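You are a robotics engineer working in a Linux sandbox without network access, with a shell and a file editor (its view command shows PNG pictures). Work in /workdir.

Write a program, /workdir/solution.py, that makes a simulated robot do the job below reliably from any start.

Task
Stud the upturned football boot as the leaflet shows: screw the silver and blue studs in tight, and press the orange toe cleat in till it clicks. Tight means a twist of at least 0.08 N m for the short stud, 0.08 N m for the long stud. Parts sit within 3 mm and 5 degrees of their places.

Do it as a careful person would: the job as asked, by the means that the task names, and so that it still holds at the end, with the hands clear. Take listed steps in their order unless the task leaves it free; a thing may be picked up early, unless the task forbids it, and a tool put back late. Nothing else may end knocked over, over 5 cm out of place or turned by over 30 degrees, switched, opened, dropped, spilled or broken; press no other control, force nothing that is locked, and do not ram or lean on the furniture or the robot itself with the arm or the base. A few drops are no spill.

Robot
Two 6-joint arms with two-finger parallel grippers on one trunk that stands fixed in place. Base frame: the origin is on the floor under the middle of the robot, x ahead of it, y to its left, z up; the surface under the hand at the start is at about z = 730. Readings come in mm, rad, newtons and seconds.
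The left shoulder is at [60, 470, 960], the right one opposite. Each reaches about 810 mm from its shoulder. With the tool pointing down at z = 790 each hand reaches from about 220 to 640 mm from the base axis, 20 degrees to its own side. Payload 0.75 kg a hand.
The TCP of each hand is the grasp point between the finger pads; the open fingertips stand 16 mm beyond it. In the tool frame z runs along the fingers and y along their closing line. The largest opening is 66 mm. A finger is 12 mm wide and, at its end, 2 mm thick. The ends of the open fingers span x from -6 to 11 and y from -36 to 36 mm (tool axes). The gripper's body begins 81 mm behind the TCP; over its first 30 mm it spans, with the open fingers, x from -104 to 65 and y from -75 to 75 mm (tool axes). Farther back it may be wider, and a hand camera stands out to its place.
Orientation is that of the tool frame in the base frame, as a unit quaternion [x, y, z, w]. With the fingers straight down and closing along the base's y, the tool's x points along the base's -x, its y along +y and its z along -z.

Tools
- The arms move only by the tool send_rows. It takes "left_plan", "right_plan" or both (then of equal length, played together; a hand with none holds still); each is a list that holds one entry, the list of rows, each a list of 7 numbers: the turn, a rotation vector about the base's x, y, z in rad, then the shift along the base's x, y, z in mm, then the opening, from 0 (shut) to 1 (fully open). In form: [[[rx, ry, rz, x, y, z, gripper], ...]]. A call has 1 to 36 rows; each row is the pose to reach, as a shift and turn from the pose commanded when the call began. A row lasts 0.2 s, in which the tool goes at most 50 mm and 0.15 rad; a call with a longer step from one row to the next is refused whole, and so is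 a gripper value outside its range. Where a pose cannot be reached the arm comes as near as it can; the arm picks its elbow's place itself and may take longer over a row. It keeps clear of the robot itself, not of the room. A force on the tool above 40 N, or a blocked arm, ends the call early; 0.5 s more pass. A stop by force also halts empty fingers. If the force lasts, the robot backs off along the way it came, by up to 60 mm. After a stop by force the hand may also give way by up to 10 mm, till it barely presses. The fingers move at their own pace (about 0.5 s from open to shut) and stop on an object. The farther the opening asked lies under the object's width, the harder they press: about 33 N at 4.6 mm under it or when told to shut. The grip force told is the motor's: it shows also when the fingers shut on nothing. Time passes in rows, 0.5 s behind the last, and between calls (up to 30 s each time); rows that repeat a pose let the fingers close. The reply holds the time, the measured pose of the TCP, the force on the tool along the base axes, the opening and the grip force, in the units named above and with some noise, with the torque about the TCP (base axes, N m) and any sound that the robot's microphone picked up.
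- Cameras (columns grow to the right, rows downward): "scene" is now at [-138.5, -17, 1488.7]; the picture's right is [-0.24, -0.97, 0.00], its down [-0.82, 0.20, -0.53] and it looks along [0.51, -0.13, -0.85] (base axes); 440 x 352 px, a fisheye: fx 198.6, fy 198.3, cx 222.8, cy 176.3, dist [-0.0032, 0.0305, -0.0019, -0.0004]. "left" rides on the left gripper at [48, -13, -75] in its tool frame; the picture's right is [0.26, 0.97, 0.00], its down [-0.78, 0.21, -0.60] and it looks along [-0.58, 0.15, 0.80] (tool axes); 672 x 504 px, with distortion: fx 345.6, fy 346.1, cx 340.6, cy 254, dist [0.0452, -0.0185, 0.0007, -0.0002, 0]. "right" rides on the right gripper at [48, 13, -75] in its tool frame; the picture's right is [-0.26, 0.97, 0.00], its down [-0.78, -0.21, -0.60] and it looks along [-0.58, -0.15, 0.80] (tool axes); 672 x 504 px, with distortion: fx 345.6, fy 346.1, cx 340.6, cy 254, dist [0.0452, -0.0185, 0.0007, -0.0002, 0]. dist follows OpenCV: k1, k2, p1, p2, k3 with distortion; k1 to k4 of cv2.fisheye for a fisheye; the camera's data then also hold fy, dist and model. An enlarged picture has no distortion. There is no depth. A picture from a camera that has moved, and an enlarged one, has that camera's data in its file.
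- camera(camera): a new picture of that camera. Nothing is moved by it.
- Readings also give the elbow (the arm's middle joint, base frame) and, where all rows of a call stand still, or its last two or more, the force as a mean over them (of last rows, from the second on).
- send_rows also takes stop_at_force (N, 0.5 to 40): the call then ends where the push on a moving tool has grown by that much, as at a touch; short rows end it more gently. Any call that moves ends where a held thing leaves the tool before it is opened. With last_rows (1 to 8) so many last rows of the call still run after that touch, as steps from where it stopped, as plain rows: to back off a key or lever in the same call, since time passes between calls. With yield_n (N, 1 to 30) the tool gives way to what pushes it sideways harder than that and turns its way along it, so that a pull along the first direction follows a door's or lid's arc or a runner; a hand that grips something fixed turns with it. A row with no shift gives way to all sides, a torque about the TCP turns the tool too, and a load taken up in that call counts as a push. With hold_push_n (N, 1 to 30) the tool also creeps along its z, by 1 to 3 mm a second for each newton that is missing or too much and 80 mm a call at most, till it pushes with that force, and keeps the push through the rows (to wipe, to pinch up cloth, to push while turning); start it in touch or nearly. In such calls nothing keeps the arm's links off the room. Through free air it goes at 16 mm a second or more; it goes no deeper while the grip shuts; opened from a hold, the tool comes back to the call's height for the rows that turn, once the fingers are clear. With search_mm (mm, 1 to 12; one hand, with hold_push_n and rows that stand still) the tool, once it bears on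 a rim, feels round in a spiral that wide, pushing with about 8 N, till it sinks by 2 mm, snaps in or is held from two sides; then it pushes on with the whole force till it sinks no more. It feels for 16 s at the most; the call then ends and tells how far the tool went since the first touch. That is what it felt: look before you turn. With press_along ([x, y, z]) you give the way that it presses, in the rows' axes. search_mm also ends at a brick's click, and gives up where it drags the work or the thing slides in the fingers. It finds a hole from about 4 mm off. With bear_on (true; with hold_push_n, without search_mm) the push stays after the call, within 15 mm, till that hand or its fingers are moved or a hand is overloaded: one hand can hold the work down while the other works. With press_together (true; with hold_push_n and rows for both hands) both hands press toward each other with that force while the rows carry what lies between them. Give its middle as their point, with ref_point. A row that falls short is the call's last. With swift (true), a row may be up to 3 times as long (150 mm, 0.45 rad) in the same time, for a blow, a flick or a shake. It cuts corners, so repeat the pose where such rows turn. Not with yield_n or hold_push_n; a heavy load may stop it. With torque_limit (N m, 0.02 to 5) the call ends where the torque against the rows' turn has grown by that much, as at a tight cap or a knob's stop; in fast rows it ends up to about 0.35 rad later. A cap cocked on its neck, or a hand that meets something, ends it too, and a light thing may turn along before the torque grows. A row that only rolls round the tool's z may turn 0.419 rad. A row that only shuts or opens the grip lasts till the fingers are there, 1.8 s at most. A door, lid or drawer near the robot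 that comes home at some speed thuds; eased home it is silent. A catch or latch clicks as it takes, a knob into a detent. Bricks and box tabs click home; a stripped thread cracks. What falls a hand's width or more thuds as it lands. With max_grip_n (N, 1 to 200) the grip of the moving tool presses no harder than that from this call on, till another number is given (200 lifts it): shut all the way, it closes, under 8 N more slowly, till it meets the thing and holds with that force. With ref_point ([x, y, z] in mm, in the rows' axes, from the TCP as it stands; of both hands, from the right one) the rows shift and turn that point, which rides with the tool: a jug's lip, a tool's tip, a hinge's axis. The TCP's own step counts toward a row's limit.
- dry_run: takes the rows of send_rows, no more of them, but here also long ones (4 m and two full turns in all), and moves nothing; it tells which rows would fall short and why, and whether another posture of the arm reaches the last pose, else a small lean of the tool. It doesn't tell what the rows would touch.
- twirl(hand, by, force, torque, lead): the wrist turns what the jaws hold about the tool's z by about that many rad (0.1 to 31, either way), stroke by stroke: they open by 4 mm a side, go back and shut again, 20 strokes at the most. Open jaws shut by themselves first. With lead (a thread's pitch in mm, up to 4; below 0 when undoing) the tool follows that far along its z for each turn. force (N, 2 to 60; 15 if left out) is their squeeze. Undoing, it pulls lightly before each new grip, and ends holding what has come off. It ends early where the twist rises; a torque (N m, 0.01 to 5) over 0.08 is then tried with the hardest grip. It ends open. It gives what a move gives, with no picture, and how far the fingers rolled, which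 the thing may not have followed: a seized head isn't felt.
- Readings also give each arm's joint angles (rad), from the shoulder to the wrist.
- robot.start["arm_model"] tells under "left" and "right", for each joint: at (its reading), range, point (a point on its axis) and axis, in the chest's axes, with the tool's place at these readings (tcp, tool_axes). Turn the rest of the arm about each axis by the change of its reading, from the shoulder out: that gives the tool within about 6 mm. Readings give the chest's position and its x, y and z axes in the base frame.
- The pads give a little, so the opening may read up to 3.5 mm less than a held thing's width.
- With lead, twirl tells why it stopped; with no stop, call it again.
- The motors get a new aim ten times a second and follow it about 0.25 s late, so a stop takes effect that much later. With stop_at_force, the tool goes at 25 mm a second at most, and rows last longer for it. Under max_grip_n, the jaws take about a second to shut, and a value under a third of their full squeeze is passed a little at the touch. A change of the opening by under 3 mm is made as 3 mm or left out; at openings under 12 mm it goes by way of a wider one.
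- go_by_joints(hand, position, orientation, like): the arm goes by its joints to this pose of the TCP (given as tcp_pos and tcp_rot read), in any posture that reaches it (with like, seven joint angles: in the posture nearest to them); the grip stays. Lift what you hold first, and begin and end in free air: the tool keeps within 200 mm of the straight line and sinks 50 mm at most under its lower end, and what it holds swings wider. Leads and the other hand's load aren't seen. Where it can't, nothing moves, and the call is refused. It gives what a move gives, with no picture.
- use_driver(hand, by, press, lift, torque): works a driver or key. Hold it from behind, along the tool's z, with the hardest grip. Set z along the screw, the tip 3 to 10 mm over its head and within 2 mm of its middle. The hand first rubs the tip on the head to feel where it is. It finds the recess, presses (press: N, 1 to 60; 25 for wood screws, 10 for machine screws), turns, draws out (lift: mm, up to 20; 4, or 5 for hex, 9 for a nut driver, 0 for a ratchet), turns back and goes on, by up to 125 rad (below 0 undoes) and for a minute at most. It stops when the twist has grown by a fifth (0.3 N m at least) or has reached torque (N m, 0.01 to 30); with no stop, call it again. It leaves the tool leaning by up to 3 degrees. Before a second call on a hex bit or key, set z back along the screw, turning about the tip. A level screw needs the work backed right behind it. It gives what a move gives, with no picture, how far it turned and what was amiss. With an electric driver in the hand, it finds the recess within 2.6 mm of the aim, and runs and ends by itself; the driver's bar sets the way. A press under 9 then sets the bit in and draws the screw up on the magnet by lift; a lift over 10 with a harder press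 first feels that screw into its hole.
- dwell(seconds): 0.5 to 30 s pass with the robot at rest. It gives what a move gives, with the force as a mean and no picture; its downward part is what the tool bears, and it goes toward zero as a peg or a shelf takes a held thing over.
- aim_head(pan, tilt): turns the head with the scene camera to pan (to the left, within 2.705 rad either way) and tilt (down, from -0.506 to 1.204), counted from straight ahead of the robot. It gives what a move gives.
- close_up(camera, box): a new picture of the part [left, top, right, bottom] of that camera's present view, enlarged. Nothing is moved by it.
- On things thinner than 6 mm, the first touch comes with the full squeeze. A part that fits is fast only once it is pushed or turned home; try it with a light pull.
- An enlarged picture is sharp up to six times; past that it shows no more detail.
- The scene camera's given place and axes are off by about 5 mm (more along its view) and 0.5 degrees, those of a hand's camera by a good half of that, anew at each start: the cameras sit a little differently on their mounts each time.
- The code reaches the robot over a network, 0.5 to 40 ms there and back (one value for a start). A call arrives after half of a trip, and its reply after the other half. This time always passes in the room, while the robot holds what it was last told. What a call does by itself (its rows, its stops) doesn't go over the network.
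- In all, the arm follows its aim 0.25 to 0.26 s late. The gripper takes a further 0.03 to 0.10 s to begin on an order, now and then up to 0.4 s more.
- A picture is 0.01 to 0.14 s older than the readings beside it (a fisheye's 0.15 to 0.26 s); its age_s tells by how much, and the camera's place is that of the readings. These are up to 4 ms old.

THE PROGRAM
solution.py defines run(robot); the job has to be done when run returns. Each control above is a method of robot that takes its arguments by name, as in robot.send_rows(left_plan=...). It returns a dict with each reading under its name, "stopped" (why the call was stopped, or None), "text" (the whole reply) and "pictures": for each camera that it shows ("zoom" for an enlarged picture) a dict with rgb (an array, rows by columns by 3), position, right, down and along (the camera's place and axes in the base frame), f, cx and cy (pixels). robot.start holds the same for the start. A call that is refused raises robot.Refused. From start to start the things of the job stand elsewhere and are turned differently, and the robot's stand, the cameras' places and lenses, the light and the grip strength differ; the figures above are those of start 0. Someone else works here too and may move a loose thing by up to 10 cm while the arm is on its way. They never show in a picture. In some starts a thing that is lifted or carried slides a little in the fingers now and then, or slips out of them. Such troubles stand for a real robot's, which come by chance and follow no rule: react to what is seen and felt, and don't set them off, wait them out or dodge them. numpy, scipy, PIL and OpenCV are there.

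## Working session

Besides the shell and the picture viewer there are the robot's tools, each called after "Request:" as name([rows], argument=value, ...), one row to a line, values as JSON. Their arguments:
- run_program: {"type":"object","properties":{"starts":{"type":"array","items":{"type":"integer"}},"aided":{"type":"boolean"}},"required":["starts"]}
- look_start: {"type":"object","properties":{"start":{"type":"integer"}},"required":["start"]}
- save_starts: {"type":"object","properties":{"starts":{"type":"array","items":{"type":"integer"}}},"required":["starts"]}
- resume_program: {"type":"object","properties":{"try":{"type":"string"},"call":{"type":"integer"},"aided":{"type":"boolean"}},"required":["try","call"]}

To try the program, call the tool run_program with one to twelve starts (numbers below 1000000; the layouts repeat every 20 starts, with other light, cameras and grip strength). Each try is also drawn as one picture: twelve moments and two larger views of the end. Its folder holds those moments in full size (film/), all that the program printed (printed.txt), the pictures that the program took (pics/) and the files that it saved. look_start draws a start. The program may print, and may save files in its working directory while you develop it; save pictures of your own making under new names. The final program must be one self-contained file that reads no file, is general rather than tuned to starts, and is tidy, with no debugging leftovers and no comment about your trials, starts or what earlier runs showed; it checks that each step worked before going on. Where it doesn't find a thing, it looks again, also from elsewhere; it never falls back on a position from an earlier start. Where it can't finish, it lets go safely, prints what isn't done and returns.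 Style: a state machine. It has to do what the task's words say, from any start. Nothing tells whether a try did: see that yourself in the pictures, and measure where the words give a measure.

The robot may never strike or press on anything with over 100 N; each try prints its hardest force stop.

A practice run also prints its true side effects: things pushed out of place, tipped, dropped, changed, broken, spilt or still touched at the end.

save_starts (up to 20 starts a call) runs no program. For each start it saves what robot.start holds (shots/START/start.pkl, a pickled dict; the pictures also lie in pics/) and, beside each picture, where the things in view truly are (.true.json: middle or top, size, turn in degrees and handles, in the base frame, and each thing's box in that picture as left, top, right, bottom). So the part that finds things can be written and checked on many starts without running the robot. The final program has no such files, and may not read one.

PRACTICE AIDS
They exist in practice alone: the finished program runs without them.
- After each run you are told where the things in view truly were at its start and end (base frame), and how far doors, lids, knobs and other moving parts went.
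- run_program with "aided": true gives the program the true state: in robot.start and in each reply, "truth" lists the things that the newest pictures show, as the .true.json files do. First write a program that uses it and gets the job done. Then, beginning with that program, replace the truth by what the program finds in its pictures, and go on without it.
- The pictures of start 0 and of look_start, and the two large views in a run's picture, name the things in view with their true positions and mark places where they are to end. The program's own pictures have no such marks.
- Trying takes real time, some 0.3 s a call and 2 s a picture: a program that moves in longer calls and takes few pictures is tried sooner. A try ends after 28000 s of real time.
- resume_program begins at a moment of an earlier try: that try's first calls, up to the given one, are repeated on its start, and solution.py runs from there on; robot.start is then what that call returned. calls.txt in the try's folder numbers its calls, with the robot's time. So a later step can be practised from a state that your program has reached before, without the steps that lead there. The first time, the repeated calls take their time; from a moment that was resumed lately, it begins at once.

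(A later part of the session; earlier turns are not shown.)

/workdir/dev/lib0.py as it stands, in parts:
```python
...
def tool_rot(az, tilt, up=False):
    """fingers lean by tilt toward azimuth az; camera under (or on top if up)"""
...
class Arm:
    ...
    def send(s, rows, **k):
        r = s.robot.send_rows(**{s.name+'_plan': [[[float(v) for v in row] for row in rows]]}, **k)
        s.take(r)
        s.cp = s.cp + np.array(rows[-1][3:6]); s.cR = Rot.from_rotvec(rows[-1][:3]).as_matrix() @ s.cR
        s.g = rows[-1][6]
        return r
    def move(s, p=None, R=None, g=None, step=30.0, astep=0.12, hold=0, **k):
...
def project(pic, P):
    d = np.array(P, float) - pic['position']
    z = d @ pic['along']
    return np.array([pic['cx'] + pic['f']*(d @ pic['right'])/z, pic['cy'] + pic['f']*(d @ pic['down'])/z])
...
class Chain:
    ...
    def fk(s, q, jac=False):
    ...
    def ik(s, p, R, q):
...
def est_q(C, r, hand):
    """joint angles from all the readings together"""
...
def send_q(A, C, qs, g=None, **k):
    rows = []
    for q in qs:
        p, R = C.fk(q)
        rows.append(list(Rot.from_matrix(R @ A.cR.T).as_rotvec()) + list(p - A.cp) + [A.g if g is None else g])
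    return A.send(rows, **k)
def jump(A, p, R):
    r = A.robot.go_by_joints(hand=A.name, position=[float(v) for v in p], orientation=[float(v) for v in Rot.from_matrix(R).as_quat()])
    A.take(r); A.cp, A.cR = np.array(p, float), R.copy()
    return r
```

```bash
cd /workdir && cat > dev/vis0.py <<'EOF'
from scipy.ndimage import map_coordinates
UP = np.array([0, 0, 1.0])
SOCKETS = np.array([[0,-21,0],[0,21,0],[119,-27,0],[119,29,0],[171,-31,0],[171,29,0],[212,-4,0.]])
R_TOP, R_BASE, R_MOUTH, H_BOSS = 9.5, 11.1, 4.5, 6.0
def rot(w): return cv2.Rodrigues(np.array(w, float))[0]
def rotvec(R): return Rot.from_matrix(R).as_rotvec()
def unit(v): return v/np.maximum(np.linalg.norm(v, axis=-1, keepdims=True), 1e-9)
class View:
    def __init__(s, pic):
        s.rgb = pic['rgb']; s.h, s.w = s.rgb.shape[:2]
        s.R = Rot.from_matrix(np.column_stack([pic['right'], pic['down'], pic['along']])).as_matrix(); s.c = np.array(pic['position'], float)
        s.f = np.array([pic['f'], pic.get('fy', pic['f'])]); s.mid = np.array([pic['cx'], pic['cy']])
        s.model, s.dist = pic.get('model'), pic.get('dist')
        s.smooth = cv2.GaussianBlur(s.rgb.astype(np.float32), (0, 0), 0.8)
    def pixel(s, X):
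        x = X[..., :2]/np.maximum(X[..., 2:], 1e-3)
        if s.model == 'radial':
            k1, k2, p1, p2, k3 = s.dist; r2 = np.minimum((x*x).sum(-1), 2.5); a, b = x[..., 0], x[..., 1]
            k = 1 + r2*(k1 + r2*(k2 + r2*k3))
            x = np.stack([a*k + 2*p1*a*b + p2*(r2 + 2*a*a), b*k + p1*(r2 + 2*b*b) + 2*p2*a*b], -1)
        return x*s.f + s.mid
    def project(s, P): return s.pixel((np.asarray(P) - s.c) @ s.R)
    def inside(s, uv, m=2): return (uv[..., 0] > m) & (uv[..., 0] < s.w-1-m) & (uv[..., 1] > m) & (uv[..., 1] < s.h-1-m)
def boss_edges(centre, eye, n=40):
    a = np.linspace(0, 2*np.pi, n, endpoint=False); U = np.c_[np.cos(a), np.sin(a), 0*a]; T = np.c_[-U[:, 1], U[:, 0], 0*a]
    top, base = centre + R_TOP*U, centre + R_BASE*U - H_BOSS*UP
    facing = ((U + UP*(R_BASE-R_TOP)/H_BOSS)*unit(eye - top)).sum(1)
    near = facing > 0.12
    return np.vstack([top, base[near]]), np.vstack([T, T[near]]), np.r_[np.where(facing > -0.05, 0.0, 1.0), np.ones(near.sum())]
def normals(v, X, T):
    uv = v.project(X); t = unit(v.project(X + 0.05*T) - uv)
    return uv, np.c_[-t[:, 1], t[:, 0]]
def find_edges(v, uv, n, pol, reach):
    o = np.arange(-reach-1, reach+1.01, 0.5); S = (uv[:, None] + o[None, :, None]*n[:, None]).astype(np.float32)
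    prof = np.stack([map_coordinates(v.smooth[:, :, k], [S[..., 1], S[..., 0]], order=1, mode='nearest') for k in range(3)], -1)
    d = prof[:, 2:] - prof[:, :-2]; o = o[1:-1]
    g = np.linalg.norm(d, axis=2)*np.where(pol[:, None]*d.sum(2) < 0, 0.15, 1)
    j = np.clip((g*(1 - 0.4*(o/(reach+1))**2)).argmax(1), 1, len(o)-2); i = np.arange(len(j))
    a, b, c = g[i, j-1], g[i, j], g[i, j+1]
    ok = (b >= a) & (b >= c) & (b > 4) & v.inside(uv, reach+2)
    return o[j] + 0.25*(a-c)/np.minimum(a - 2*b + c, -1e-6), b, ok
def socket_peaks(v, centre, radius):
    X, T, pol = boss_edges(centre, v.c); uv, n = normals(v, X, T); c = v.project(centre)
    size = np.ptp(uv[:, 0]); k = min(1.0, 22/size)
    g = cv2.resize(v.smooth[:, :, 2], None, fx=k, fy=k, interpolation=cv2.INTER_AREA); g = cv2.GaussianBlur(np.log(g + 25), (0, 0), 0.8)
    gx, gy = cv2.Sobel(g, cv2.CV_32F, 1, 0), cv2.Sobel(g, cv2.CV_32F, 0, 1); m = np.hypot(gx, gy) + 0.25
    K = np.zeros((2, 41, 41), np.float32)
    for (x, y), nn, p in zip(np.clip(np.round((uv - c)*k).astype(int) + 20, 0, 40), n, pol): K[:, y, x] += nn*(p if p else 0.3)
    S = (cv2.filter2D(gx/m, -1, K[0], borderType=cv2.BORDER_CONSTANT) + cv2.filter2D(gy/m, -1, K[1], borderType=cv2.BORDER_CONSTANT))/np.where(pol > 0, 1, 0.3).sum()
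    y, x = np.nonzero((S == cv2.dilate(S, np.ones((7, 7)))) & (S > 0.3))
    P = (np.c_[x, y] + 0.5)/k - 0.5; keep = np.linalg.norm(P - c, axis=1) < radius
    order = np.argsort(-S[y, x][keep])[:10]
    return P[keep][order], S[y, x][keep][order], size
def solve_camera(v, prior, X, m, n, sigma, spread, iters=4):
    R0, c0 = prior; W = np.repeat(1/np.array(spread), 3)
    for it in range(iters):
        Y = (X - v.c) @ v.R; r = ((v.pixel(Y) - m)*n).sum(1)/sigma
        J = np.column_stack([((v.pixel(Y - 0.01*e @ v.R) - v.pixel(Y))*n).sum(1)/0.01 for e in np.eye(3)] + [((v.pixel(Y - 1e-4*np.cross(e, X - v.c) @ v.R) - v.pixel(Y))*n).sum(1)/1e-4 for e in np.eye(3)])/np.reshape(sigma, (-1, 1))
        w = 1/(1 + (r/2)**2); H = (J*w[:, None]).T @ J
        d = -np.linalg.solve(H + np.diag(W*W), J.T @ (w*r) + W*W*np.r_[v.c - c0, rotvec(v.R @ R0.T)])
        v.c, v.R = v.c + d[:3], rot(d[3:]) @ v.R
    return r, H
def fit_boot(v, S, spread=(10, 0.06)):
    prior = (v.R.copy(), v.c.copy()); uv = v.project(S); depth = (S - v.c) @ v.R[:, 2]
    radius = 2.2*v.f[0]*np.hypot(spread[1], spread[0]/depth)*1.2
    cand = {k: socket_peaks(v, S[k], radius[k]) for k in range(len(S)) if depth[k] > 40 and v.inside(uv[k], -40)}
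    pts = [(k, p, s, c[2]) for k, c in cand.items() for p, s in zip(c[0], c[1])]
    best = (0, None)
    z = uv @ [1, 1j]
    for i, (k1, p1, s1, _) in enumerate(pts):
        for k2, p2, s2, _ in pts[i+1:]:
            if k1 == k2: continue
            a = (p2 - p1) @ [1, 1j]/(z[k2] - z[k1])
            if abs(a - 1) > 0.25: continue
            pred = p1 @ [1, 1j] + a*(z - z[k1]); match = {}
            for k, p, s, size in pts:
                e = abs(p @ [1, 1j] - pred[k])/(0.3*size + 0.05*min(abs(z[k]-z[k1]), abs(z[k]-z[k2])))
                val = (s - 0.2)*(1 - 0.5*e*e)
                if e < 1 and val > match.get(k, (0,))[0]: match[k] = (val, p)
            score = sum(m[0] for m in match.values()) - abs(a-1)
            if score > best[0]: best = (score, match)
    if not best[1] or len(best[1]) < 3: return None
    ks = list(best[1]); m = np.repeat([best[1][k][1] for k in ks], 2, 0)
    solve_camera(v, prior, np.repeat(S[ks], 2, 0), m, np.tile(np.eye(2), (len(ks), 1)), 3.0, spread, 8)
    for reach in (4, 3, 2, 1.5, 1.5):
        E = [boss_edges(S[k], v.c) for k in cand]; X, T, pol = [np.concatenate(e) for e in zip(*E)]
        ids = np.concatenate([[k]*len(e[0]) for k, e in zip(cand, E)])
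        uv, n = normals(v, X, T); off, g, ok = find_edges(v, uv, n, pol, reach)
        r, H = solve_camera(v, prior, X[ok], (uv + off[:, None]*n)[ok], n[ok], np.where(pol[ok] > 0, 0.2, 0.3)*reach, spread)
    good = np.bincount(ids[ok][np.abs(r) < 1.5], minlength=len(S))/np.maximum(np.bincount(ids, minlength=len(S)), 1)
    return good, H, np.median(np.abs(r))*0.3
EOF
cat > dev/t3.py <<'EOF'
import sys,glob
exec(open('dev/lib0.py').read()); exec(open('dev/vis0.py').read())
S=np.c_[562+SOCKETS[:,1],116-SOCKETS[:,0],855+SOCKETS[:,2]]
out=[]
for run in sys.argv[1:]:
    n=0; res=[]
    for e in pickle.load(open(run+'/log.pkl','rb')):
        v=View(dict(e['pic'],rgb=cv2.imread(f"{run}/{e['tag']}.png")[:,:,::-1])); R0,c0=v.R.copy(),v.c.copy()
        r=fit_boot(v,S)
        if r is None or (r[0]>0.6).sum()<4: print(run,e['tag'],'few',r and r[0]); continue
        e.update(Rc=v.R,c=v.c,H=r[1],good=r[0]); res.append(e)
        if run.endswith('0') and int(e['tag'][-2:])%3==0: print(e['tag'],(r[0]>0.6).sum(),'%.2f'%r[2],v.c-c0,np.degrees(rotvec(v.R@R0.T)),e['q'])
    pickle.dump(res,open(run+'/fit.pkl','wb'))
EOF
time python3 dev/t3.py runs/008_start?
```

```text
left00 7 0.12 [ 6.69 -4.2  -2.93] [-3.21  2.45  2.7 ] [ 0.83  0.24  1.53 -0.26  0.81  0.36]
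left03 4 0.12 [ 6.53 -3.66 -2.94] [-3.07  1.96  3.06] [ 0.61  0.62  1.2   0.21  0.89 -0.46]
left06 5 0.10 [ 5.3  -2.   -1.57] [-2.97  2.01  2.51] [ 0.48  0.74  0.91  0.56  1.18 -1.12]
left09 5 0.09 [ 6.78 -1.73 -0.24] [-2.86  2.03  2.97] [ 0.43  0.56  1.31  0.83  0.95 -1.46]
left12 6 0.11 [ 8.72 -3.17 -1.01] [-2.96  2.26  3.42] [ 0.65  0.49  1.54  0.55  0.48 -0.69]
left15 5 0.12 [ 7.62 -3.16 -3.56] [-2.72  2.58  2.28] [ 1.03  0.63  0.94 -0.36  1.36  0.93]
runs/008_start0 left17 few [0.23 0.5  0.87 0.92 0.02 0.37 0.  ]
left18 5 0.09 [ 8.08 -1.83 -2.78] [-3.15  2.47  2.07] [ 0.85  0.99  0.53 -0.23  1.2   0.66]
runs/008_start0 left19 few [0.   0.   0.57 0.93 0.69 0.84 0.22]
runs/008_start0 left20 few [0.   0.85 0.71 0.37 0.71 0.51 0.  ]
runs/008_start0 left21 few [0.95 0.86 0.   0.9  0.   0.22 0.  ]
left24 6 0.12 [ 7.53 -4.53 -3.06] [-2.64  2.88  3.35] [ 1.08  0.41  1.6  -0.65  0.7   1.  ]
right00 6 0.10 [-2.1   5.31 -1.46] [-0.74 -3.45  1.5 ] [ 0.85  0.2   1.67 -0.21  0.77  0.3 ]
right03 7 0.13 [-0.82  0.49 -5.16] [-2.38 -2.43  0.79] [ 0.46  0.55  1.35  0.68  0.96 -1.23]
right06 7 0.12 [-0.97  1.29 -3.11] [-2.21 -3.01  0.18] [ 0.51  0.39  1.28  0.36  1.15 -0.73]
right09 6 0.10 [-2.17  2.54 -3.  ] [-1.46 -3.36 -0.45] [ 0.67  0.76  0.64  0.14  1.46 -0.61]
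right12 6 0.15 [-2.25  3.23 -3.9 ] [-1.76 -3.26  0.38] [ 0.64  0.89  0.79  0.25  1.1  -0.46]
runs/008_start0 right13 few [0.19 0.85 0.95 0.97 0.   0.56 0.  ]
right15 6 0.10 [-4.18  6.34 -2.36] [-0.65 -3.6   0.97] [ 0.92  0.81  0.89 -0.27  1.    0.59]
right18 6 0.09 [-4.06  8.71 -1.15] [ 0.04 -3.71  1.12] [ 1.14  0.73  0.93 -0.6   1.3   1.22]
right21 7 0.15 [-5.09  9.67 -0.57] [-0.05 -3.31  1.98] [ 1.08  0.52  1.35 -0.83  0.93  1.16]
runs/008_start0 right24 few [0.88 0.59 0.49 0.92 0.   0.34 0.  ]
runs/008_start1 left03 few [0.8  0.77 0.44 0.81 0.   0.49 0.03]
runs/008_start1 left05 few [0.   0.   0.3  0.77 0.73 0.75 0.6 ]
runs/008_start1 left06 few [0.   0.   0.8  0.8  0.8  0.57 0.57]
runs/008_start1 left10 few [0.   0.47 0.69 0.75 0.68 0.56 0.58]
runs/008_start1 left17 few [0.42 0.15 0.85 0.61 0.03 0.43 0.  ]
runs/008_start1 left20 few [0.   0.14 0.09 0.46 0.8  0.03 0.  ]
runs/008_start1 left21 few [0.86 0.85 0.   0.64 0.   0.25 0.  ]
runs/008_start1 left23 few [0.52 0.   0.58 0.66 0.75 0.57 0.42]
runs/008_start1 left24 few [0.73 0.35 0.55 0.53 0.53 0.58 0.49]
runs/008_start1 left25 few [0.73 0.67 0.63 0.49 0.56 0.53 0.32]
runs/008_start1 right01 few [0.   0.65 0.5  0.7  0.63 0.57 0.57]
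runs/008_start1 right13 few [0.1  0.75 0.78 0.78 0.   0.52 0.  ]
runs/008_start1 right14 few [0.58 0.05 0.88 0.87 0.83 0.34 0.08]
runs/008_start1 right17 few [0.   0.02 0.5  0.58 0.63 0.58 0.32]
runs/008_start1 right18 few [0.53 0.   0.63 0.73 0.67 0.58 0.46]
runs/008_start1 right24 few [0.76 0.59 0.12 0.83 0.   0.2  0.  ]
runs/008_start2 left17 few [0.83 0.05 0.8  0.82 0.   0.42 0.02]
runs/008_start2 left19 few [0.   0.   0.66 0.8  0.37 0.72 0.05]
runs/008_start2 left20 few [0.14 0.2  0.   0.07 0.08 0.17 0.05]
runs/008_start2 left21 few [0.83 0.75 0.   0.05 0.   0.   0.  ]
runs/008_start2 right13 few [0.64 0.81 0.59 0.81 0.   0.49 0.  ]
runs/008_start2 right24 few [0.85 0.74 0.   0.86 0.   0.29 0.  ]
runs/008_start3 left00 few [0.84 0.73 0.58 0.47 0.47 0.47 0.43]
runs/008_start3 left15 few [0.75 0.45 0.67 0.72 0.48 0.53 0.02]
runs/008_start3 left17 few [0.33 0.23 0.88 0.83 0.05 0.48 0.02]
runs/008_start3 left20 few [0.03 0.71 0.68 0.49 0.8  0.27 0.39]
runs/008_start3 left21 few [0.9  0.93 0.   0.82 0.   0.53 0.  ]
runs/008_start3 left24 few [0.83 0.8  0.55 0.51 0.38 0.59 0.02]
runs/008_start3 right12 few [0.   0.59 0.55 0.68 0.83 0.56 0.82]
runs/008_start3 right13 few [0.   0.59 0.8  0.59 0.25 0.71 0.  ]
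runs/008_start3 right14 few [0.51 0.   0.82 0.93 0.67 0.18 0.45]
runs/008_start3 right18 few [0.82 0.07 0.71 0.62 0.6  0.51 0.56]
runs/008_start3 right19 few [0.88 0.73 0.52 0.57 0.42 0.53 0.44]
runs/008_start3 right24 few [0.64 0.58 0.53 0.76 0.   0.37 0.  ]
runs/008_start3 right25 few [0.15 0.12 0.58 0.14 0.   0.22 0.  ]
real	0m29.309s
user	0m29.516s
sys	0m0.315s
```

```bash
cd /workdir && cat > dev/t4.py <<'EOF'
import sys
exec(open('dev/lib0.py').read()); exec(open('dev/vis0.py').read())
from scipy.optimize import least_squares
def gravity(C,q):
    p,R,J=C.fk(q,True); z=R[:,2]; w=p-200*z
    E=C.pt[2]
    for k in (1,0): E=C.pt[k]+rot(C.ax[k]*(q[k]-C.q0[k]))@(E-C.pt[k])
    sh=C.pt[1]; ms=[(1,(sh+E)/2+0.3*(E-sh),0.8),(2,(E+w)/2,0.9),(4,w+90*z-10*R[:,0],0.9)]
    piv=[sh,sh,E,w,w,w]
    return np.array([sum(m*J[3:,j]@np.cross(c-piv[j],-UP)*0.00981 for k,c,m in ms if k>=j) for j in range(6)])
def load(run,hand):
    st=pickle.load(open(run+'/start.pkl','rb')); C=Chain(st,hand); D=[e for e in pickle.load(open(run+'/fit.pkl','rb')) if e['hand']==hand]
    Rm,tm=[],[]
    for e in D:
        p,R=C.fk(e['qe']); pic=e['pic']; Rm.append(R.T@np.column_stack([pic['right'],pic['down'],pic['along']])); tm.append(R.T@(pic['position']-p))
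        e['g']=gravity(C,e['qe'])
    return C,D,Rot.from_matrix(np.mean(Rm,0)).as_matrix(),np.mean(tm,0)
def pose(C,e,Rm,tm,x):
    p,R=C.fk(e['qe']+x[:6]+x[18:24]*e['g'])
    Rb=rot(x[15:18]); c=p+R@(tm+x[6:9]); sh=C.pt[1]
    return Rb@R@rot(x[9:12])@Rm, sh+Rb@(c-sh)+x[12:15]
if __name__=='__main__':
  for name,sig in [('joints+mount+shift',[.05]*6+[3]*3+[.006]*3+[10]*3+[1e-6]*3+[1e-7]*6),('+base rot',[.05]*6+[3]*3+[.006]*3+[10]*3+[.03]*3+[1e-7]*6),('+grav',[.05]*6+[3]*3+[.006]*3+[10]*3+[1e-6]*3+[.02]*6)]:
    print(name); sig=np.array(sig)
    for run in sys.argv[1:]:
        for hand in ('left','right'):
            C,D,Rm,tm=load(run,hand)
            def errs(x):
                out=[]
                for e in D:
                    R,c=pose(C,e,Rm,tm,x); w=rotvec(R@e['Rc'].T); out.append(np.r_[c-e['c']+np.cross(w,np.array([562,10,855])-c),w])
                return np.array(out)
            s=least_squares(lambda y: np.r_[(errs(y*sig)/[.5,.5,.5,.003,.003,.003]).ravel(),y],np.zeros(24),loss='soft_l1'); x=s.x*sig; E=errs(x)
            print(run[-1],hand[0],len(D),'rms %.2f mm %.2f deg'%(np.sqrt((E[:,:3]**2).sum(1).mean()),np.degrees(np.sqrt((E[:,3:]**2).sum(1).mean()))),'dq',np.degrees(x[:6]).round(1),'mnt',x[6:9].round(1),np.degrees(x[9:12]).round(1),'sh',x[12:15].round(1),np.degrees(x[15:18]).round(1) if name[1]=='b' else '',(x[18:]*1e3).round(0) if name[1]=='g' else '')
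EOF
python3 dev/t4.py runs/008_start?
```

```text
joints+mount+shift
0 l 22 rms 0.29 mm 0.11 deg dq [-1.1  0.2 -0.6  3.  -0.2  1.5] mnt [-1.   0.2  2.6] [ 0.2  0.2 -0. ] sh [ 1.3 -1.4 -3.3]  
0 r 24 rms 0.41 mm 0.10 deg dq [ 1.   0.3 -0.8 -3.5 -1.   0.8] mnt [ 1.5  1.6 -2.2] [ 0.2 -0.1 -0. ] sh [-1.8 -0.1 -5.3]  
1 l 16 rms 0.48 mm 0.10 deg dq [-0.6  0.1 -0.4  2.3 -1.1  2.2] mnt [0.1 1.3 2.6] [ 0.2 -0.3 -0. ] sh [-0.2  0.3 -3.4]  
1 r 20 rms 0.58 mm 0.14 deg dq [ 0.8  0.   0.1 -2.6 -0.9  0.8] mnt [-6.4 -0.1 -0.6] [-0.3 -0.1  0. ] sh [ 1.8 -1.1 -3. ]  
2 l 22 rms 0.48 mm 0.13 deg dq [ 0.4  0.  -0.1 -0.9  2.3 -2.1] mnt [ 4.9  2.4 -2.5] [ 0.2  0.2 -0. ] sh [13.2 -1.9 -3.5]  
2 r 24 rms 0.40 mm 0.14 deg dq [-0.9  0.2 -0.1  2.3 -0.6 -2.7] mnt [-3.4  3.6  4.3] [ 0.2 -0.2 -0.1] sh [ 1.2 -3.6 -1.8]  
3 l 20 rms 0.43 mm 0.13 deg dq [-1.  -0.1 -0.   2.9 -1.9  1.9] mnt [ 1.3 -0.8 -3.6] [-0.1  0.1 -0. ] sh [-1.3 -0.4 -2. ]  
3 r 19 rms 0.74 mm 0.18 deg dq [ 0.4  0.2  0.2 -1.8  1.5 -1.2] mnt [ 1.4  2.6 -1.8] [-0.2  0.2 -0. ] sh [ 9.5 -1.  -1. ]  
+base rot
0 l 22 rms 0.24 mm 0.09 deg dq [-0.8  0.4 -0.6  3.  -0.2  1.4] mnt [-1.3  0.1  2.5] [ 0.1  0.3 -0. ] sh [ 1.  -1.4 -3.6] [-0.2  0.   0.3] 
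0 r 24 rms 0.40 mm 0.09 deg dq [ 0.7 -0.1 -0.7 -3.5 -1.   0.8] mnt [ 1.8  1.6 -2. ] [ 0.2 -0.2 -0. ] sh [-1.7  0.2 -4.4] [-0.3  0.3  0.3] 
1 l 16 rms 0.46 mm 0.11 deg dq [-0.5  0.5 -0.5  2.3 -1.2  2.2] mnt [-0.2  1.2  2.5] [ 0.2 -0.1 -0. ] sh [-0.3  0.7 -4.3] [-0.3 -0.3  0.2] 
1 r 20 rms 0.57 mm 0.13 deg dq [ 0.6 -0.5  0.2 -2.6 -0.9  0.9] mnt [-6.  -0.2 -0.2] [-0.3 -0.2  0. ] sh [ 2.1 -0.9 -1.8] [-0.4  0.3  0.2] 
2 l 22 rms 0.47 mm 0.12 deg dq [ 0.3 -0.1 -0.1 -1.   2.3 -2.2] mnt [ 4.9  2.2 -2.5] [ 0.1  0.2 -0. ] sh [13.1 -2.2 -3.2] [-0.   0.2 -0.1] 
2 r 24 rms 0.32 mm 0.08 deg dq [-0.6  0.5 -0.1  2.4 -0.6 -2.5] mnt [-3.5  3.4  4.1] [ 0.1 -0.1 -0.1] sh [ 1.8 -4.3 -2.5] [ 0.  -0.5 -0.2] 
3 l 20 rms 0.39 mm 0.10 deg dq [-0.7 -0.1 -0.1  2.9 -1.9  1.7] mnt [ 1.2 -1.1 -3.5] [-0.2  0.1 -0. ] sh [-1.8 -0.6 -1.3] [-0.1  0.3  0.3] 
3 r 19 rms 0.70 mm 0.14 deg dq [ 0.3 -0.1  0.2 -1.8  1.5 -1.1] mnt [ 1.8  2.3 -1.6] [-0.3  0.1 -0. ] sh [10.1 -1.1 -0.5] [-0.4 -0.   0.1] 
+grav
0 l 22 rms 0.28 mm 0.11 deg dq [-1.1  0.4 -0.7  3.  -0.2  1.5] mnt [-1.   0.2  2.8] [ 0.2  0.2 -0. ] sh [ 1.1 -1.1 -2.5]  [-0. -0.  0.  1.  0.  0.]
0 r 24 rms 0.32 mm 0.10 deg dq [ 1.  -0.  -0.2 -3.5 -1.   0.8] mnt [ 1.7  1.5 -1.9] [ 0.2 -0.2 -0. ] sh [-1.5  0.5 -5.4]  [ 0.  0. -2.  2.  1.  0.]
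1 l 16 rms 0.41 mm 0.11 deg dq [-0.6  0.2 -1.1  2.3 -1.1  2.2] mnt [-0.1  1.2  1.8] [ 0.2 -0.1 -0. ] sh [-0.3  0.5 -4.9]  [-0. -0.  2. -6. -5.  0.]
1 r 20 rms 0.47 mm 0.15 deg dq [ 0.8 -0.5  0.9 -2.6 -0.9  0.9] mnt [-6.2 -0.2 -0.4] [-0.3 -0.1  0. ] sh [ 2.3 -0.6 -3.4]  [-0.  1. -3.  1.  1.  0.]
2 l 22 rms 0.48 mm 0.13 deg dq [ 0.4  0.2  0.2 -1.   2.3 -2.1] mnt [ 4.9  2.4 -2.1] [ 0.2  0.1 -0. ] sh [12.8 -1.7 -2.6]  [ 0. -0. -1.  2.  2.  0.]
2 r 24 rms 0.39 mm 0.13 deg dq [-0.9  0.1 -0.2  2.3 -0.5 -2.7] mnt [-3.4  3.5  3.7] [ 0.2 -0.1 -0.1] sh [ 1.3 -3.3 -2.9]  [ 0.  0.  0. -3. -3.  0.]
3 l 20 rms 0.44 mm 0.13 deg dq [-1.   0.1 -0.1  2.9 -2.   1.9] mnt [ 1.3 -0.9 -3.2] [-0.1  0.1 -0. ] sh [-1.5 -0.3 -1. ]  [ 0. -0.  0.  2.  1.  0.]
3 r 19 rms 0.66 mm 0.18 deg dq [ 0.4 -0.2  1.3 -1.8  1.5 -1.2] mnt [ 1.6  2.6 -1.6] [-0.2  0.2 -0. ] sh [ 9.8 -0.6 -1.2]  [ 0.  0. -4.  1.  5.  0.]
```

```bash
cd /workdir && cat > dev/t5.py <<'EOF'
import sys
exec(open('dev/t4.py').read().split("if __name__")[0])
np.set_printoptions(precision=1,linewidth=200,suppress=True)
for run in sys.argv[1:]:
  for hand in ('left','right'):
    st=pickle.load(open(run+'/start.pkl','rb')); C=Chain(st,hand); D=[e for e in pickle.load(open(run+'/log.pkl','rb')) if e['hand']==hand]
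    Q=np.array([e['qe'] for e in D]); E=(Q-np.array([e['qc'] for e in D]))[1:]*1e3; d=np.diff(Q,axis=0); G=np.array([gravity(C,q) for q in Q[1:]])
    s=''
    for j in range(6):
        k=np.abs(d[:,j])>0.03; sg=np.sign(d[k,j]); A=np.c_[np.ones(k.sum()),-sg]
        if j==1: A=np.c_[A,G[k,j]-7,-sg*(G[k,j]-7)]
        a=np.linalg.lstsq(A,E[k,j],rcond=None)[0]; s+=' | %s %.1f'%(a,np.std(E[k,j]-A@a))
    print(run[-1],hand[0],s)
print(G.min(0),G.max(0))
EOF
python3 dev/t5.py runs/008_start?
```

```text
0 l  | [0.5 2.4] 1.5 | [23.9 16.7 -0.1 -0.3] 10.2 | [11.5  5.7] 11.5 | [-0.7  4.6] 5.0 | [-1.8  3. ] 6.5 | [1.1 5.3] 6.1
0 r  | [-0.5  2.7] 2.3 | [14.6 23.8  5.1 -1.6] 8.0 | [2.  3.3] 15.8 | [-0.4  2.9] 5.3 | [4.3 4. ] 6.6 | [0.8 3.4] 6.9
1 l  | [0.5 1.8] 1.1 | [22.1 23.1  0.6 -1.4] 9.3 | [9.1 6.4] 6.6 | [-1.3  3.3] 5.2 | [-0.7  4.5] 4.8 | [1.1 2.7] 4.4
1 r  | [-0.4  1.7] 0.9 | [24.7 16.3  0.7  2.8] 3.2 | [9.6 9.1] 7.1 | [0.6 4.5] 3.8 | [-0.3  3.5] 5.5 | [-0.8  3. ] 4.0
2 l  | [-7.4 -5.5] 29.1 | [-33.7 -40.3  23.6  23.4] 21.0 | [41.2 15.5] 94.0 | [-2.7  4.2] 8.6 | [-10.5  -6.6] 20.2 | [-5.7 -4.3] 32.0
2 r  | [-0.5  3.1] 1.6 | [23.5 13.8  0.8  3. ] 4.9 | [10.2 10.6] 11.0 | [1.2 2.7] 4.3 | [0.3 3.1] 7.3 | [-1.8  3.4] 3.9
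3 l  | [-14.3  -7.5] 43.3 | [-31.1 -41.3  22.6  23. ] 19.8 | [22.2 -5.1] 45.5 | [-1.4  1.1] 13.9 | [-16.1  -6.7] 35.9 | [-10.   -6.5] 45.0
3 r  | [0.6 3. ] 2.3 | [21.  22.1  3.5  0.1] 4.2 | [2.1 8.2] 8.1 | [0.  3.1] 7.6 | [2.2 3.1] 8.9 | [0.2 5.2] 6.3
[ 0.   7.2  3.9 -0.5  0.   0. ] [ 0.  10.9  4.4  0.5  0.5  0. ]
```

```bash
cd /workdir && cat > dev/e6.py <<'EOF'
def run(robot):
    L = Arm(robot, 'left'); C = Chain(robot.start, 'left')
    log = []
    R = tool_rot(-45, 55); p = np.array([590, -40, 930.])
    L.move((450,100,980), tool_rot(-30,30), g=0.4)
    jump(L, p, R)
    qc, e = C.ik(p, R, L.q); q0 = qc.copy()
    def rec(tag):
        q = est_q(C, L.r, 'left')
        print(tag, '%.1f' % L.r['t'], np.round((qc-q0)*1e3).astype(int), 'e', np.round((q-qc)*1e3).astype(int), (L.p - L.cp).round(1), np.round(L.f).astype(int), L.r['stopped'] or '')
    rec('go')
    for i in range(8): L.send([[0,0,0,0,0,0,L.g]]); rec('zero')
    for i in range(4): L.send([[0,0,0,0,0,0,L.g]]*10); rec('zero10')
    for i in range(8): L.send([[0,0,0,0.01,0,0,L.g]]); rec('tiny')
    for i in range(4): L.send([[0,0,0,0,0,0,0.3 if i%2 else 0.4]]); rec('grip')
    for j, d in ((1,-0.1),(1,0.03),(1,0.03),(1,0.01),(1,0.01),(1,0.01),(1,0.01),(1,-0.05),(1,-0.01),(1,-0.01),(1,-0.01)):
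        qs = [qc + np.eye(6)[j]*d*k/6 for k in range(1, 7)]; qc = qs[-1]
        send_q(L, C, qs); rec('slow')
EOF
cat dev/lib0.py dev/e6.py > solution.py; grep -h -i -E "reach|short|block|stop" runs/008_start2/calls.txt | head
```

```text
(no output)
```

Request:
run_program(starts=[0], aided=true)

```text
start 0: the program ran to its end; ended at 47 s after 37 calls; force stops 0; side effects: none; picture: runs/009_start0/film.png
truly, at the start (base frame, mm): short stud middle [485.0, 255.0, 754.0], turned -90.0 degrees; short stud middle [533.0, 255.0, 754.0], turned -90.0 degrees; short stud middle [581.0, 255.0, 754.0], turned -90.0 degrees; short stud middle [629.0, 255.0, 754.0], turned -90.0 degrees; new footbed middle [572.0, -760.0, 748.0], turned 0.0 degrees
truly, at the end (base frame, mm): short stud middle [485.0, 255.0, 754.0], turned -90.0 degrees; short stud middle [533.0, 255.0, 754.0], turned -90.0 degrees; short stud middle [581.0, 255.0, 754.0], turned -90.0 degrees; short stud middle [629.0, 255.0, 754.0], turned -90.0 degrees; leaflet middle [818.0, 23.0, 863.0], turned -87.0 degrees; new footbed middle [572.0, -760.0, 748.0], turned 0.0 degrees
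7 [0 0 0 0 0 0] e [ 3 12  6 -8 13 13] [ -3.1   1.4 -13.6] [-8  7  1] 
zero 8.4 [0 0 0 0 0 0] e [ 3 12  6 -8 12 13] [ -3.    1.4 -13.5] [-7  7  2] 
zero 9.1 [0 0 0 0 0 0] e [ 3 12  6 -8 12 13] [ -2.9   1.4 -13.5] [-6  6  1] 
zero10 11.7 [0 0 0 0 0 0] e [ 2 13  4 -7 12 12] [ -2.6   1.3 -13.5] [-6  5  1] 
zero10 14.2 [0 0 0 0 0 0] e [ 2 14  3 -7 12 13] [ -2.4   1.3 -13.6] [-5  4  1] 
zero10 16.7 [0 0 0 0 0 0] e [ 2 15  2 -7 11 13] [ -2.2   1.3 -13.7] [-5  4  1] 
zero10 19.2 [0 0 0 0 0 0] e [ 2 16  1 -7 10 13] [ -1.8   1.  -13.8] [-4  3  2] 
tiny 19.9 [0 0 0 0 0 0] e [ 2 16  2 -7 10 13] [ -1.8   1.  -13.9] [-4  4  1] 
tiny 20.6 [0 0 0 0 0 0] e [ 2 16  1 -7 10 13] [ -1.8   1.  -14. ] [-4  3  1] 
tiny 21.3 [0 0 0 0 0 0] e [ 1 16  2 -7 10 13] [ -1.7   1.  -14.1] [-3  3  0] 
tiny 22.0 [0 0 0 0 0 0] e [ 1 16  2 -7 10 13] [ -1.7   1.  -14.1] [-3  2  1] 
tiny 22.7 [0 0 0 0 0 0] e [ 1 16  2 -7 10 13] [ -1.8   1.  -14.2] [-3  2  0] 
tiny 23.5 [0 0 0 0 0 0] e [ 1 16  2 -7 10 13] [ -1.7   1.1 -14.3] [-2  3  1] 
tiny 24.2 [0 0 0 0 0 0] e [ 1 16  2 -7 11 13] [ -1.8   1.5 -14.3] [-2  3  0] 
tiny 24.9 [0 0 0 0 0 0] e [ 1 16  2 -7 11 13] [ -1.8   1.5 -14.3] [-3  3  1] 
grip 25.6 [0 0 0 0 0 0] e [ 1 16  2 -7 11 13] [ -1.8   1.5 -14.4] [-3  3  1] 
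grip 26.3 [0 0 0 0 0 0] e [ 1 16  2  3 10 -7] [ -2.2   0.9 -14.7] [ 2 -2  2] 
grip 27.2 [0 0 0 0 0 0] e [  0  16   4   9   0 -12] [ -1.6   0.3 -13.8] [ 4 -5  2] 
grip 28.1 [0 0 0 0 0 0] e [  0  16   4 -10   2   7] [ -0.8   1.6 -14.4] [-3  3 -1] 
slow 29.8 [   0 -100    0    0    0    0] e [ 0 54  2 -8  5  9] [  0.7   0.  -41.4] [ 10 -10   0] 
slow 31.6 [  0 -70   0   0   0   0] e [ 0 24  7 -9  1 10] [ -0.3   1.1 -20.9] [-5  5 -1] 
slow 33.5 [  0 -40   0   0   0   0] e [ 0  5  9 -8  0  4] [-0.5  1.4 -7.3] [-2  1  3] 
slow 35.2 [  0 -30   0   0   0   0] e [ 0  6 14 -2  0  4] [ -1.2   1.5 -10.8] [-6  5  2] 
slow 36.9 [  0 -20   0   0   0   0] e [ 0  8 11 -1 -2  5] [ -1.2   1.3 -10.5] [-6  5  1] 
slow 38.6 [  0 -10   0   0   0   0] e [ 0 11 10 -8  2  7] [ -1.2   2.  -13.1] [-10  10   1] 
slow 40.3 [0 0 0 0 0 0] e [ 0 13  6 -7  4  7] [ -0.9   1.8 -12.8] [-11  11   0] 
slow 42.0 [  0 -50   0   0   0   0] e [  0  55   3 -11   8   9] [ -1.    2.  -43.5] [ 9 -7 -3] 
slow 43.7 [  0 -60   0   0   0   0] e [  1  55   9 -16   0  14] [ -0.9   1.9 -44.6] [ 2 -3 -3] 
slow 45.5 [  0 -70   0   0   0   0] e [ 1 56  7 -1  5 -3] [ -1.8   0.7 -45.1] [ 8 -8 -2] 
slow 47.2 [  0 -80   0   0   0   0] e [ -1  60   2  14   6 -14] [ -0.9   0.  -45.9] [ 8 -8 -1]
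```

```bash
cd /workdir && head -30 runs/009_start0/printed.txt
```

```text
go 3.4 [0 0 0 0 0 0] e [ 3  9 13 -9 14 14] [ -4.4   1.8 -14.6] [-10  10   0] 
zero 4.2 [0 0 0 0 0 0] e [ 3 10 10 -8 13 13] [ -3.7   1.3 -14.1] [-11  10   1] 
zero 4.9 [0 0 0 0 0 0] e [ 3 12  8 -8 13 13] [ -3.5   1.3 -14. ] [-10   9   1] 
zero 5.6 [0 0 0 0 0 0] e [ 3 12  7 -8 12 13] [ -3.4   1.3 -13.8] [-10   8   1] 
zero 6.3 [0 0 0 0 0 0] e [ 3 12  7 -8 12 13] [ -3.3   1.2 -13.7] [-10   8   1] 
zero 7.0 [0 0 0 0 0 0] e [ 3 12  6 -8 13 13] [ -3.2   1.4 -13.6] [-8  8  1] 
zero 7.7 [0 0 0 0 0 0] e [ 3 12  6 -8 13 13] [ -3.1   1.4 -13.6] [-8  7  1] 
zero 8.4 [0 0 0 0 0 0] e [ 3 12  6 -8 12 13] [ -3.    1.4 -13.5] [-7  7  2] 
zero 9.1 [0 0 0 0 0 0] e [ 3 12  6 -8 12 13] [ -2.9   1.4 -13.5] [-6  6  1] 
zero10 11.7 [0 0 0 0 0 0] e [ 2 13  4 -7 12 12] [ -2.6   1.3 -13.5] [-6  5  1] 
zero10 14.2 [0 0 0 0 0 0] e [ 2 14  3 -7 12 13] [ -2.4   1.3 -13.6] [-5  4  1] 
zero10 16.7 [0 0 0 0 0 0] e [ 2 15  2 -7 11 13] [ -2.2   1.3 -13.7] [-5  4  1] 
zero10 19.2 [0 0 0 0 0 0] e [ 2 16  1 -7 10 13] [ -1.8   1.  -13.8] [-4  3  2] 
tiny 19.9 [0 0 0 0 0 0] e [ 2 16  2 -7 10 13] [ -1.8   1.  -13.9] [-4  4  1] 
tiny 20.6 [0 0 0 0 0 0] e [ 2 16  1 -7 10 13] [ -1.8   1.  -14. ] [-4  3  1] 
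tiny 21.3 [0 0 0 0 0 0] e [ 1 16  2 -7 10 13] [ -1.7   1.  -14.1] [-3  3  0] 
tiny 22.0 [0 0 0 0 0 0] e [ 1 16  2 -7 10 13] [ -1.7   1.  -14.1] [-3  2  1] 
tiny 22.7 [0 0 0 0 0 0] e [ 1 16  2 -7 10 13] [ -1.8   1.  -14.2] [-3  2  0] 
tiny 23.5 [0 0 0 0 0 0] e [ 1 16  2 -7 10 13] [ -1.7   1.1 -14.3] [-2  3  1] 
tiny 24.2 [0 0 0 0 0 0] e [ 1 16  2 -7 11 13] [ -1.8   1.5 -14.3] [-2  3  0] 
tiny 24.9 [0 0 0 0 0 0] e [ 1 16  2 -7 11 13] [ -1.8   1.5 -14.3] [-3  3  1] 
grip 25.6 [0 0 0 0 0 0] e [ 1 16  2 -7 11 13] [ -1.8   1.5 -14.4] [-3  3  1] 
grip 26.3 [0 0 0 0 0 0] e [ 1 16  2  3 10 -7] [ -2.2   0.9 -14.7] [ 2 -2  2] 
grip 27.2 [0 0 0 0 0 0] e [  0  16   4   9   0 -12] [ -1.6   0.3 -13.8] [ 4 -5  2] 
grip 28.1 [0 0 0 0 0 0] e [  0  16   4 -10   2   7] [ -0.8   1.6 -14.4] [-3  3 -1] 
slow 29.8 [   0 -100    0    0    0    0] e [ 0 54  2 -8  5  9] [  0.7   0.  -41.4] [ 10 -10   0] 
slow 31.6 [  0 -70   0   0   0   0] e [ 0 24  7 -9  1 10] [ -0.3   1.1 -20.9] [-5  5 -1] 
slow 33.5 [  0 -40   0   0   0   0] e [ 0  5  9 -8  0  4] [-0.5  1.4 -7.3] [-2  1  3] 
slow 35.2 [  0 -30   0   0   0   0] e [ 0  6 14 -2  0  4] [ -1.2   1.5 -10.8] [-6  5  2] 
slow 36.9 [  0 -20   0   0   0   0] e [ 0  8 11 -1 -2  5] [ -1.2   1.3 -10.5] [-6  5  1] 
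```

```bash
cd /workdir && cat > dev/t6.py <<'EOF'
import sys,json
exec(open('dev/t4.py').read().split("if __name__")[0])
sig=np.array([.05]*6+[3]*3+[.006]*3+[10]*3+[1e-6]*3+[1e-7]*6)
tiles=[]; cal={}
for run in sys.argv[1:]:
    for hand in ('left','right'):
        C,D,Rm,tm=load(run,hand)
        def errs(x):
            out=[]
            for e in D:
                R,c=pose(C,e,Rm,tm,x); w=rotvec(R@e['Rc'].T); out.append(np.r_[c-e['c']+np.cross(w,np.array([562,10,855])-c),w])
            return np.array(out)
        s=least_squares(lambda y: np.r_[(errs(y*sig)/[.5,.5,.5,.003,.003,.003]).ravel(),y],np.zeros(24),loss='soft_l1'); x=s.x*sig
        cal[int(run[-1]),hand]=dict(dq=x[:6].tolist(),Rm=(rot(x[9:12])@Rm).tolist(),tm=(tm+x[6:9]).tolist(),shift=x[12:15].tolist())
        im=np.mean([cv2.imread(f"{run}/{e['tag']}.png") for e in D],0).astype(np.uint8)
        v=View(dict(D[0]['pic'],rgb=im)); v.R,v.c=rot(x[9:12])@Rm,tm+x[6:9]
        big=cv2.resize((np.clip((im/255.)**0.6,0,1)*255).astype(np.uint8),None,fx=4,fy=4,interpolation=cv2.INTER_CUBIC); t=[]
        for sy in (-1,1):
            for P in ([6,33*sy,16],[-6,33*sy,16],[6,35*sy,16]):
                cv2.circle(big,tuple(np.round((v.project(P)+0.5)*4).astype(int)),2,(0,0,255),-1)
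            c=np.round(v.project([0,33*sy,16])*4).astype(int); t.append(big[c[1]-110:c[1]+110,c[0]-100:c[0]+100])
        tiles.append(np.hstack(t))
cv2.imwrite('pics/m.png',np.vstack([np.hstack(tiles[i:i+4]) for i in (0,4)]))
json.dump({str(k):v for k,v in cal.items()},open('dev/cal.json','w'))
EOF
python3 dev/t6.py runs/008_start?
```

```text
(no output)
```

View /workdir/pics/m.png

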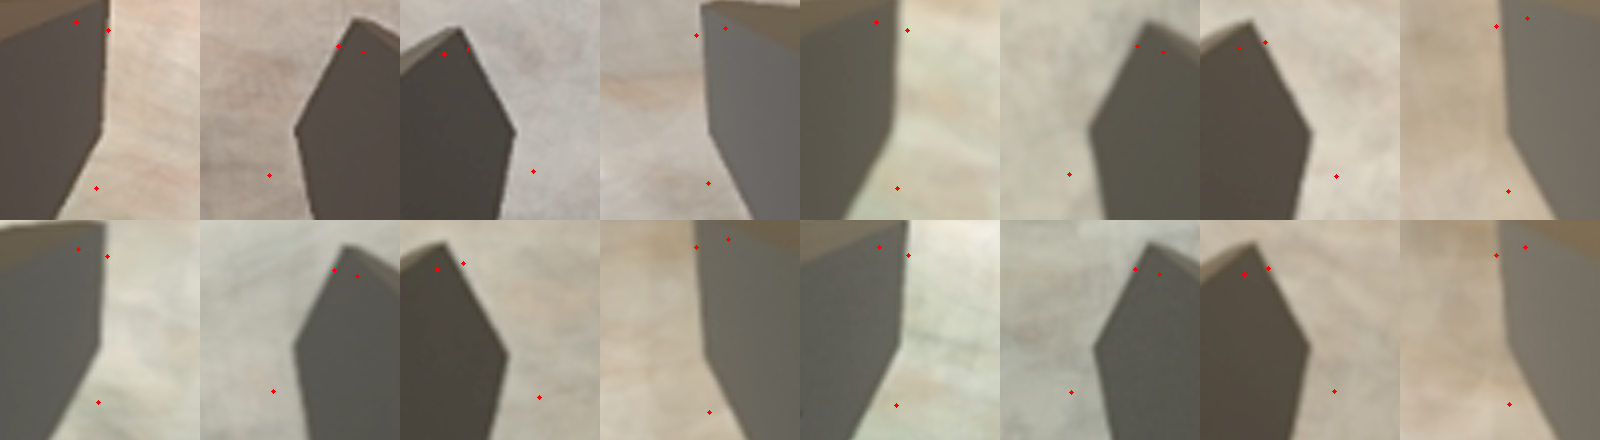

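```bash
cd /workdir && cat > dev/t7.py <<'EOF'
import json
exec(open('dev/lib0.py').read()); exec(open('dev/vis0.py').read())
from scipy.optimize import least_squares
cal=json.load(open('dev/cal.json'))["(0, 'left')"]
L={e['tag']:e for e in pickle.load(open('runs/005_start0/log.pkl','rb'))}
obs={'a':[('Lopen',-33,(56,99)),('Lopen',33,(525,215)),('L16',-8.3,(205,123)),('L16',8.3,(496,198))],'b':[('Lopen',-33,(52,168)),('Lopen',33,(495,271)),('L16',-8.3,(169,281)),('L16',8.3,(442,347))],
'side':[('L16',8.3,(449,454))]}
for k,o in obs.items():
    def res(x):
        r=[]
        for t,y,uv in o:
            v=View(dict(L[t]['pic'],rgb=np.zeros((5,5,3),np.uint8))); v.R,v.c=np.array(cal['Rm']),np.array(cal['tm'])
            r+=list(v.project([x[0],y+x[2]+np.sign(y)*x[3],x[1]])-np.array(uv)/0.9)
        return r+[x[2]*.1,x[3]*.1]
    s=least_squares(res,[0,16,0,0]); print(k,s.x,s.fun)
EOF
python3 dev/t7.py
```

```text
a [ 8.47 15.76  0.1  -0.01] [-0.26 -0.58 -0.56  0.23 -0.17  1.39  0.5  -1.26  0.01 -0.  ]
b [-1.44 15.78  0.18 -0.09] [-0.15 -0.72 -0.38 -0.   -0.15  1.24  0.37 -0.97  0.02 -0.01]
side [-2.11  5.43 -0.   -0.  ] [-0. -0. -0. -0.]
```

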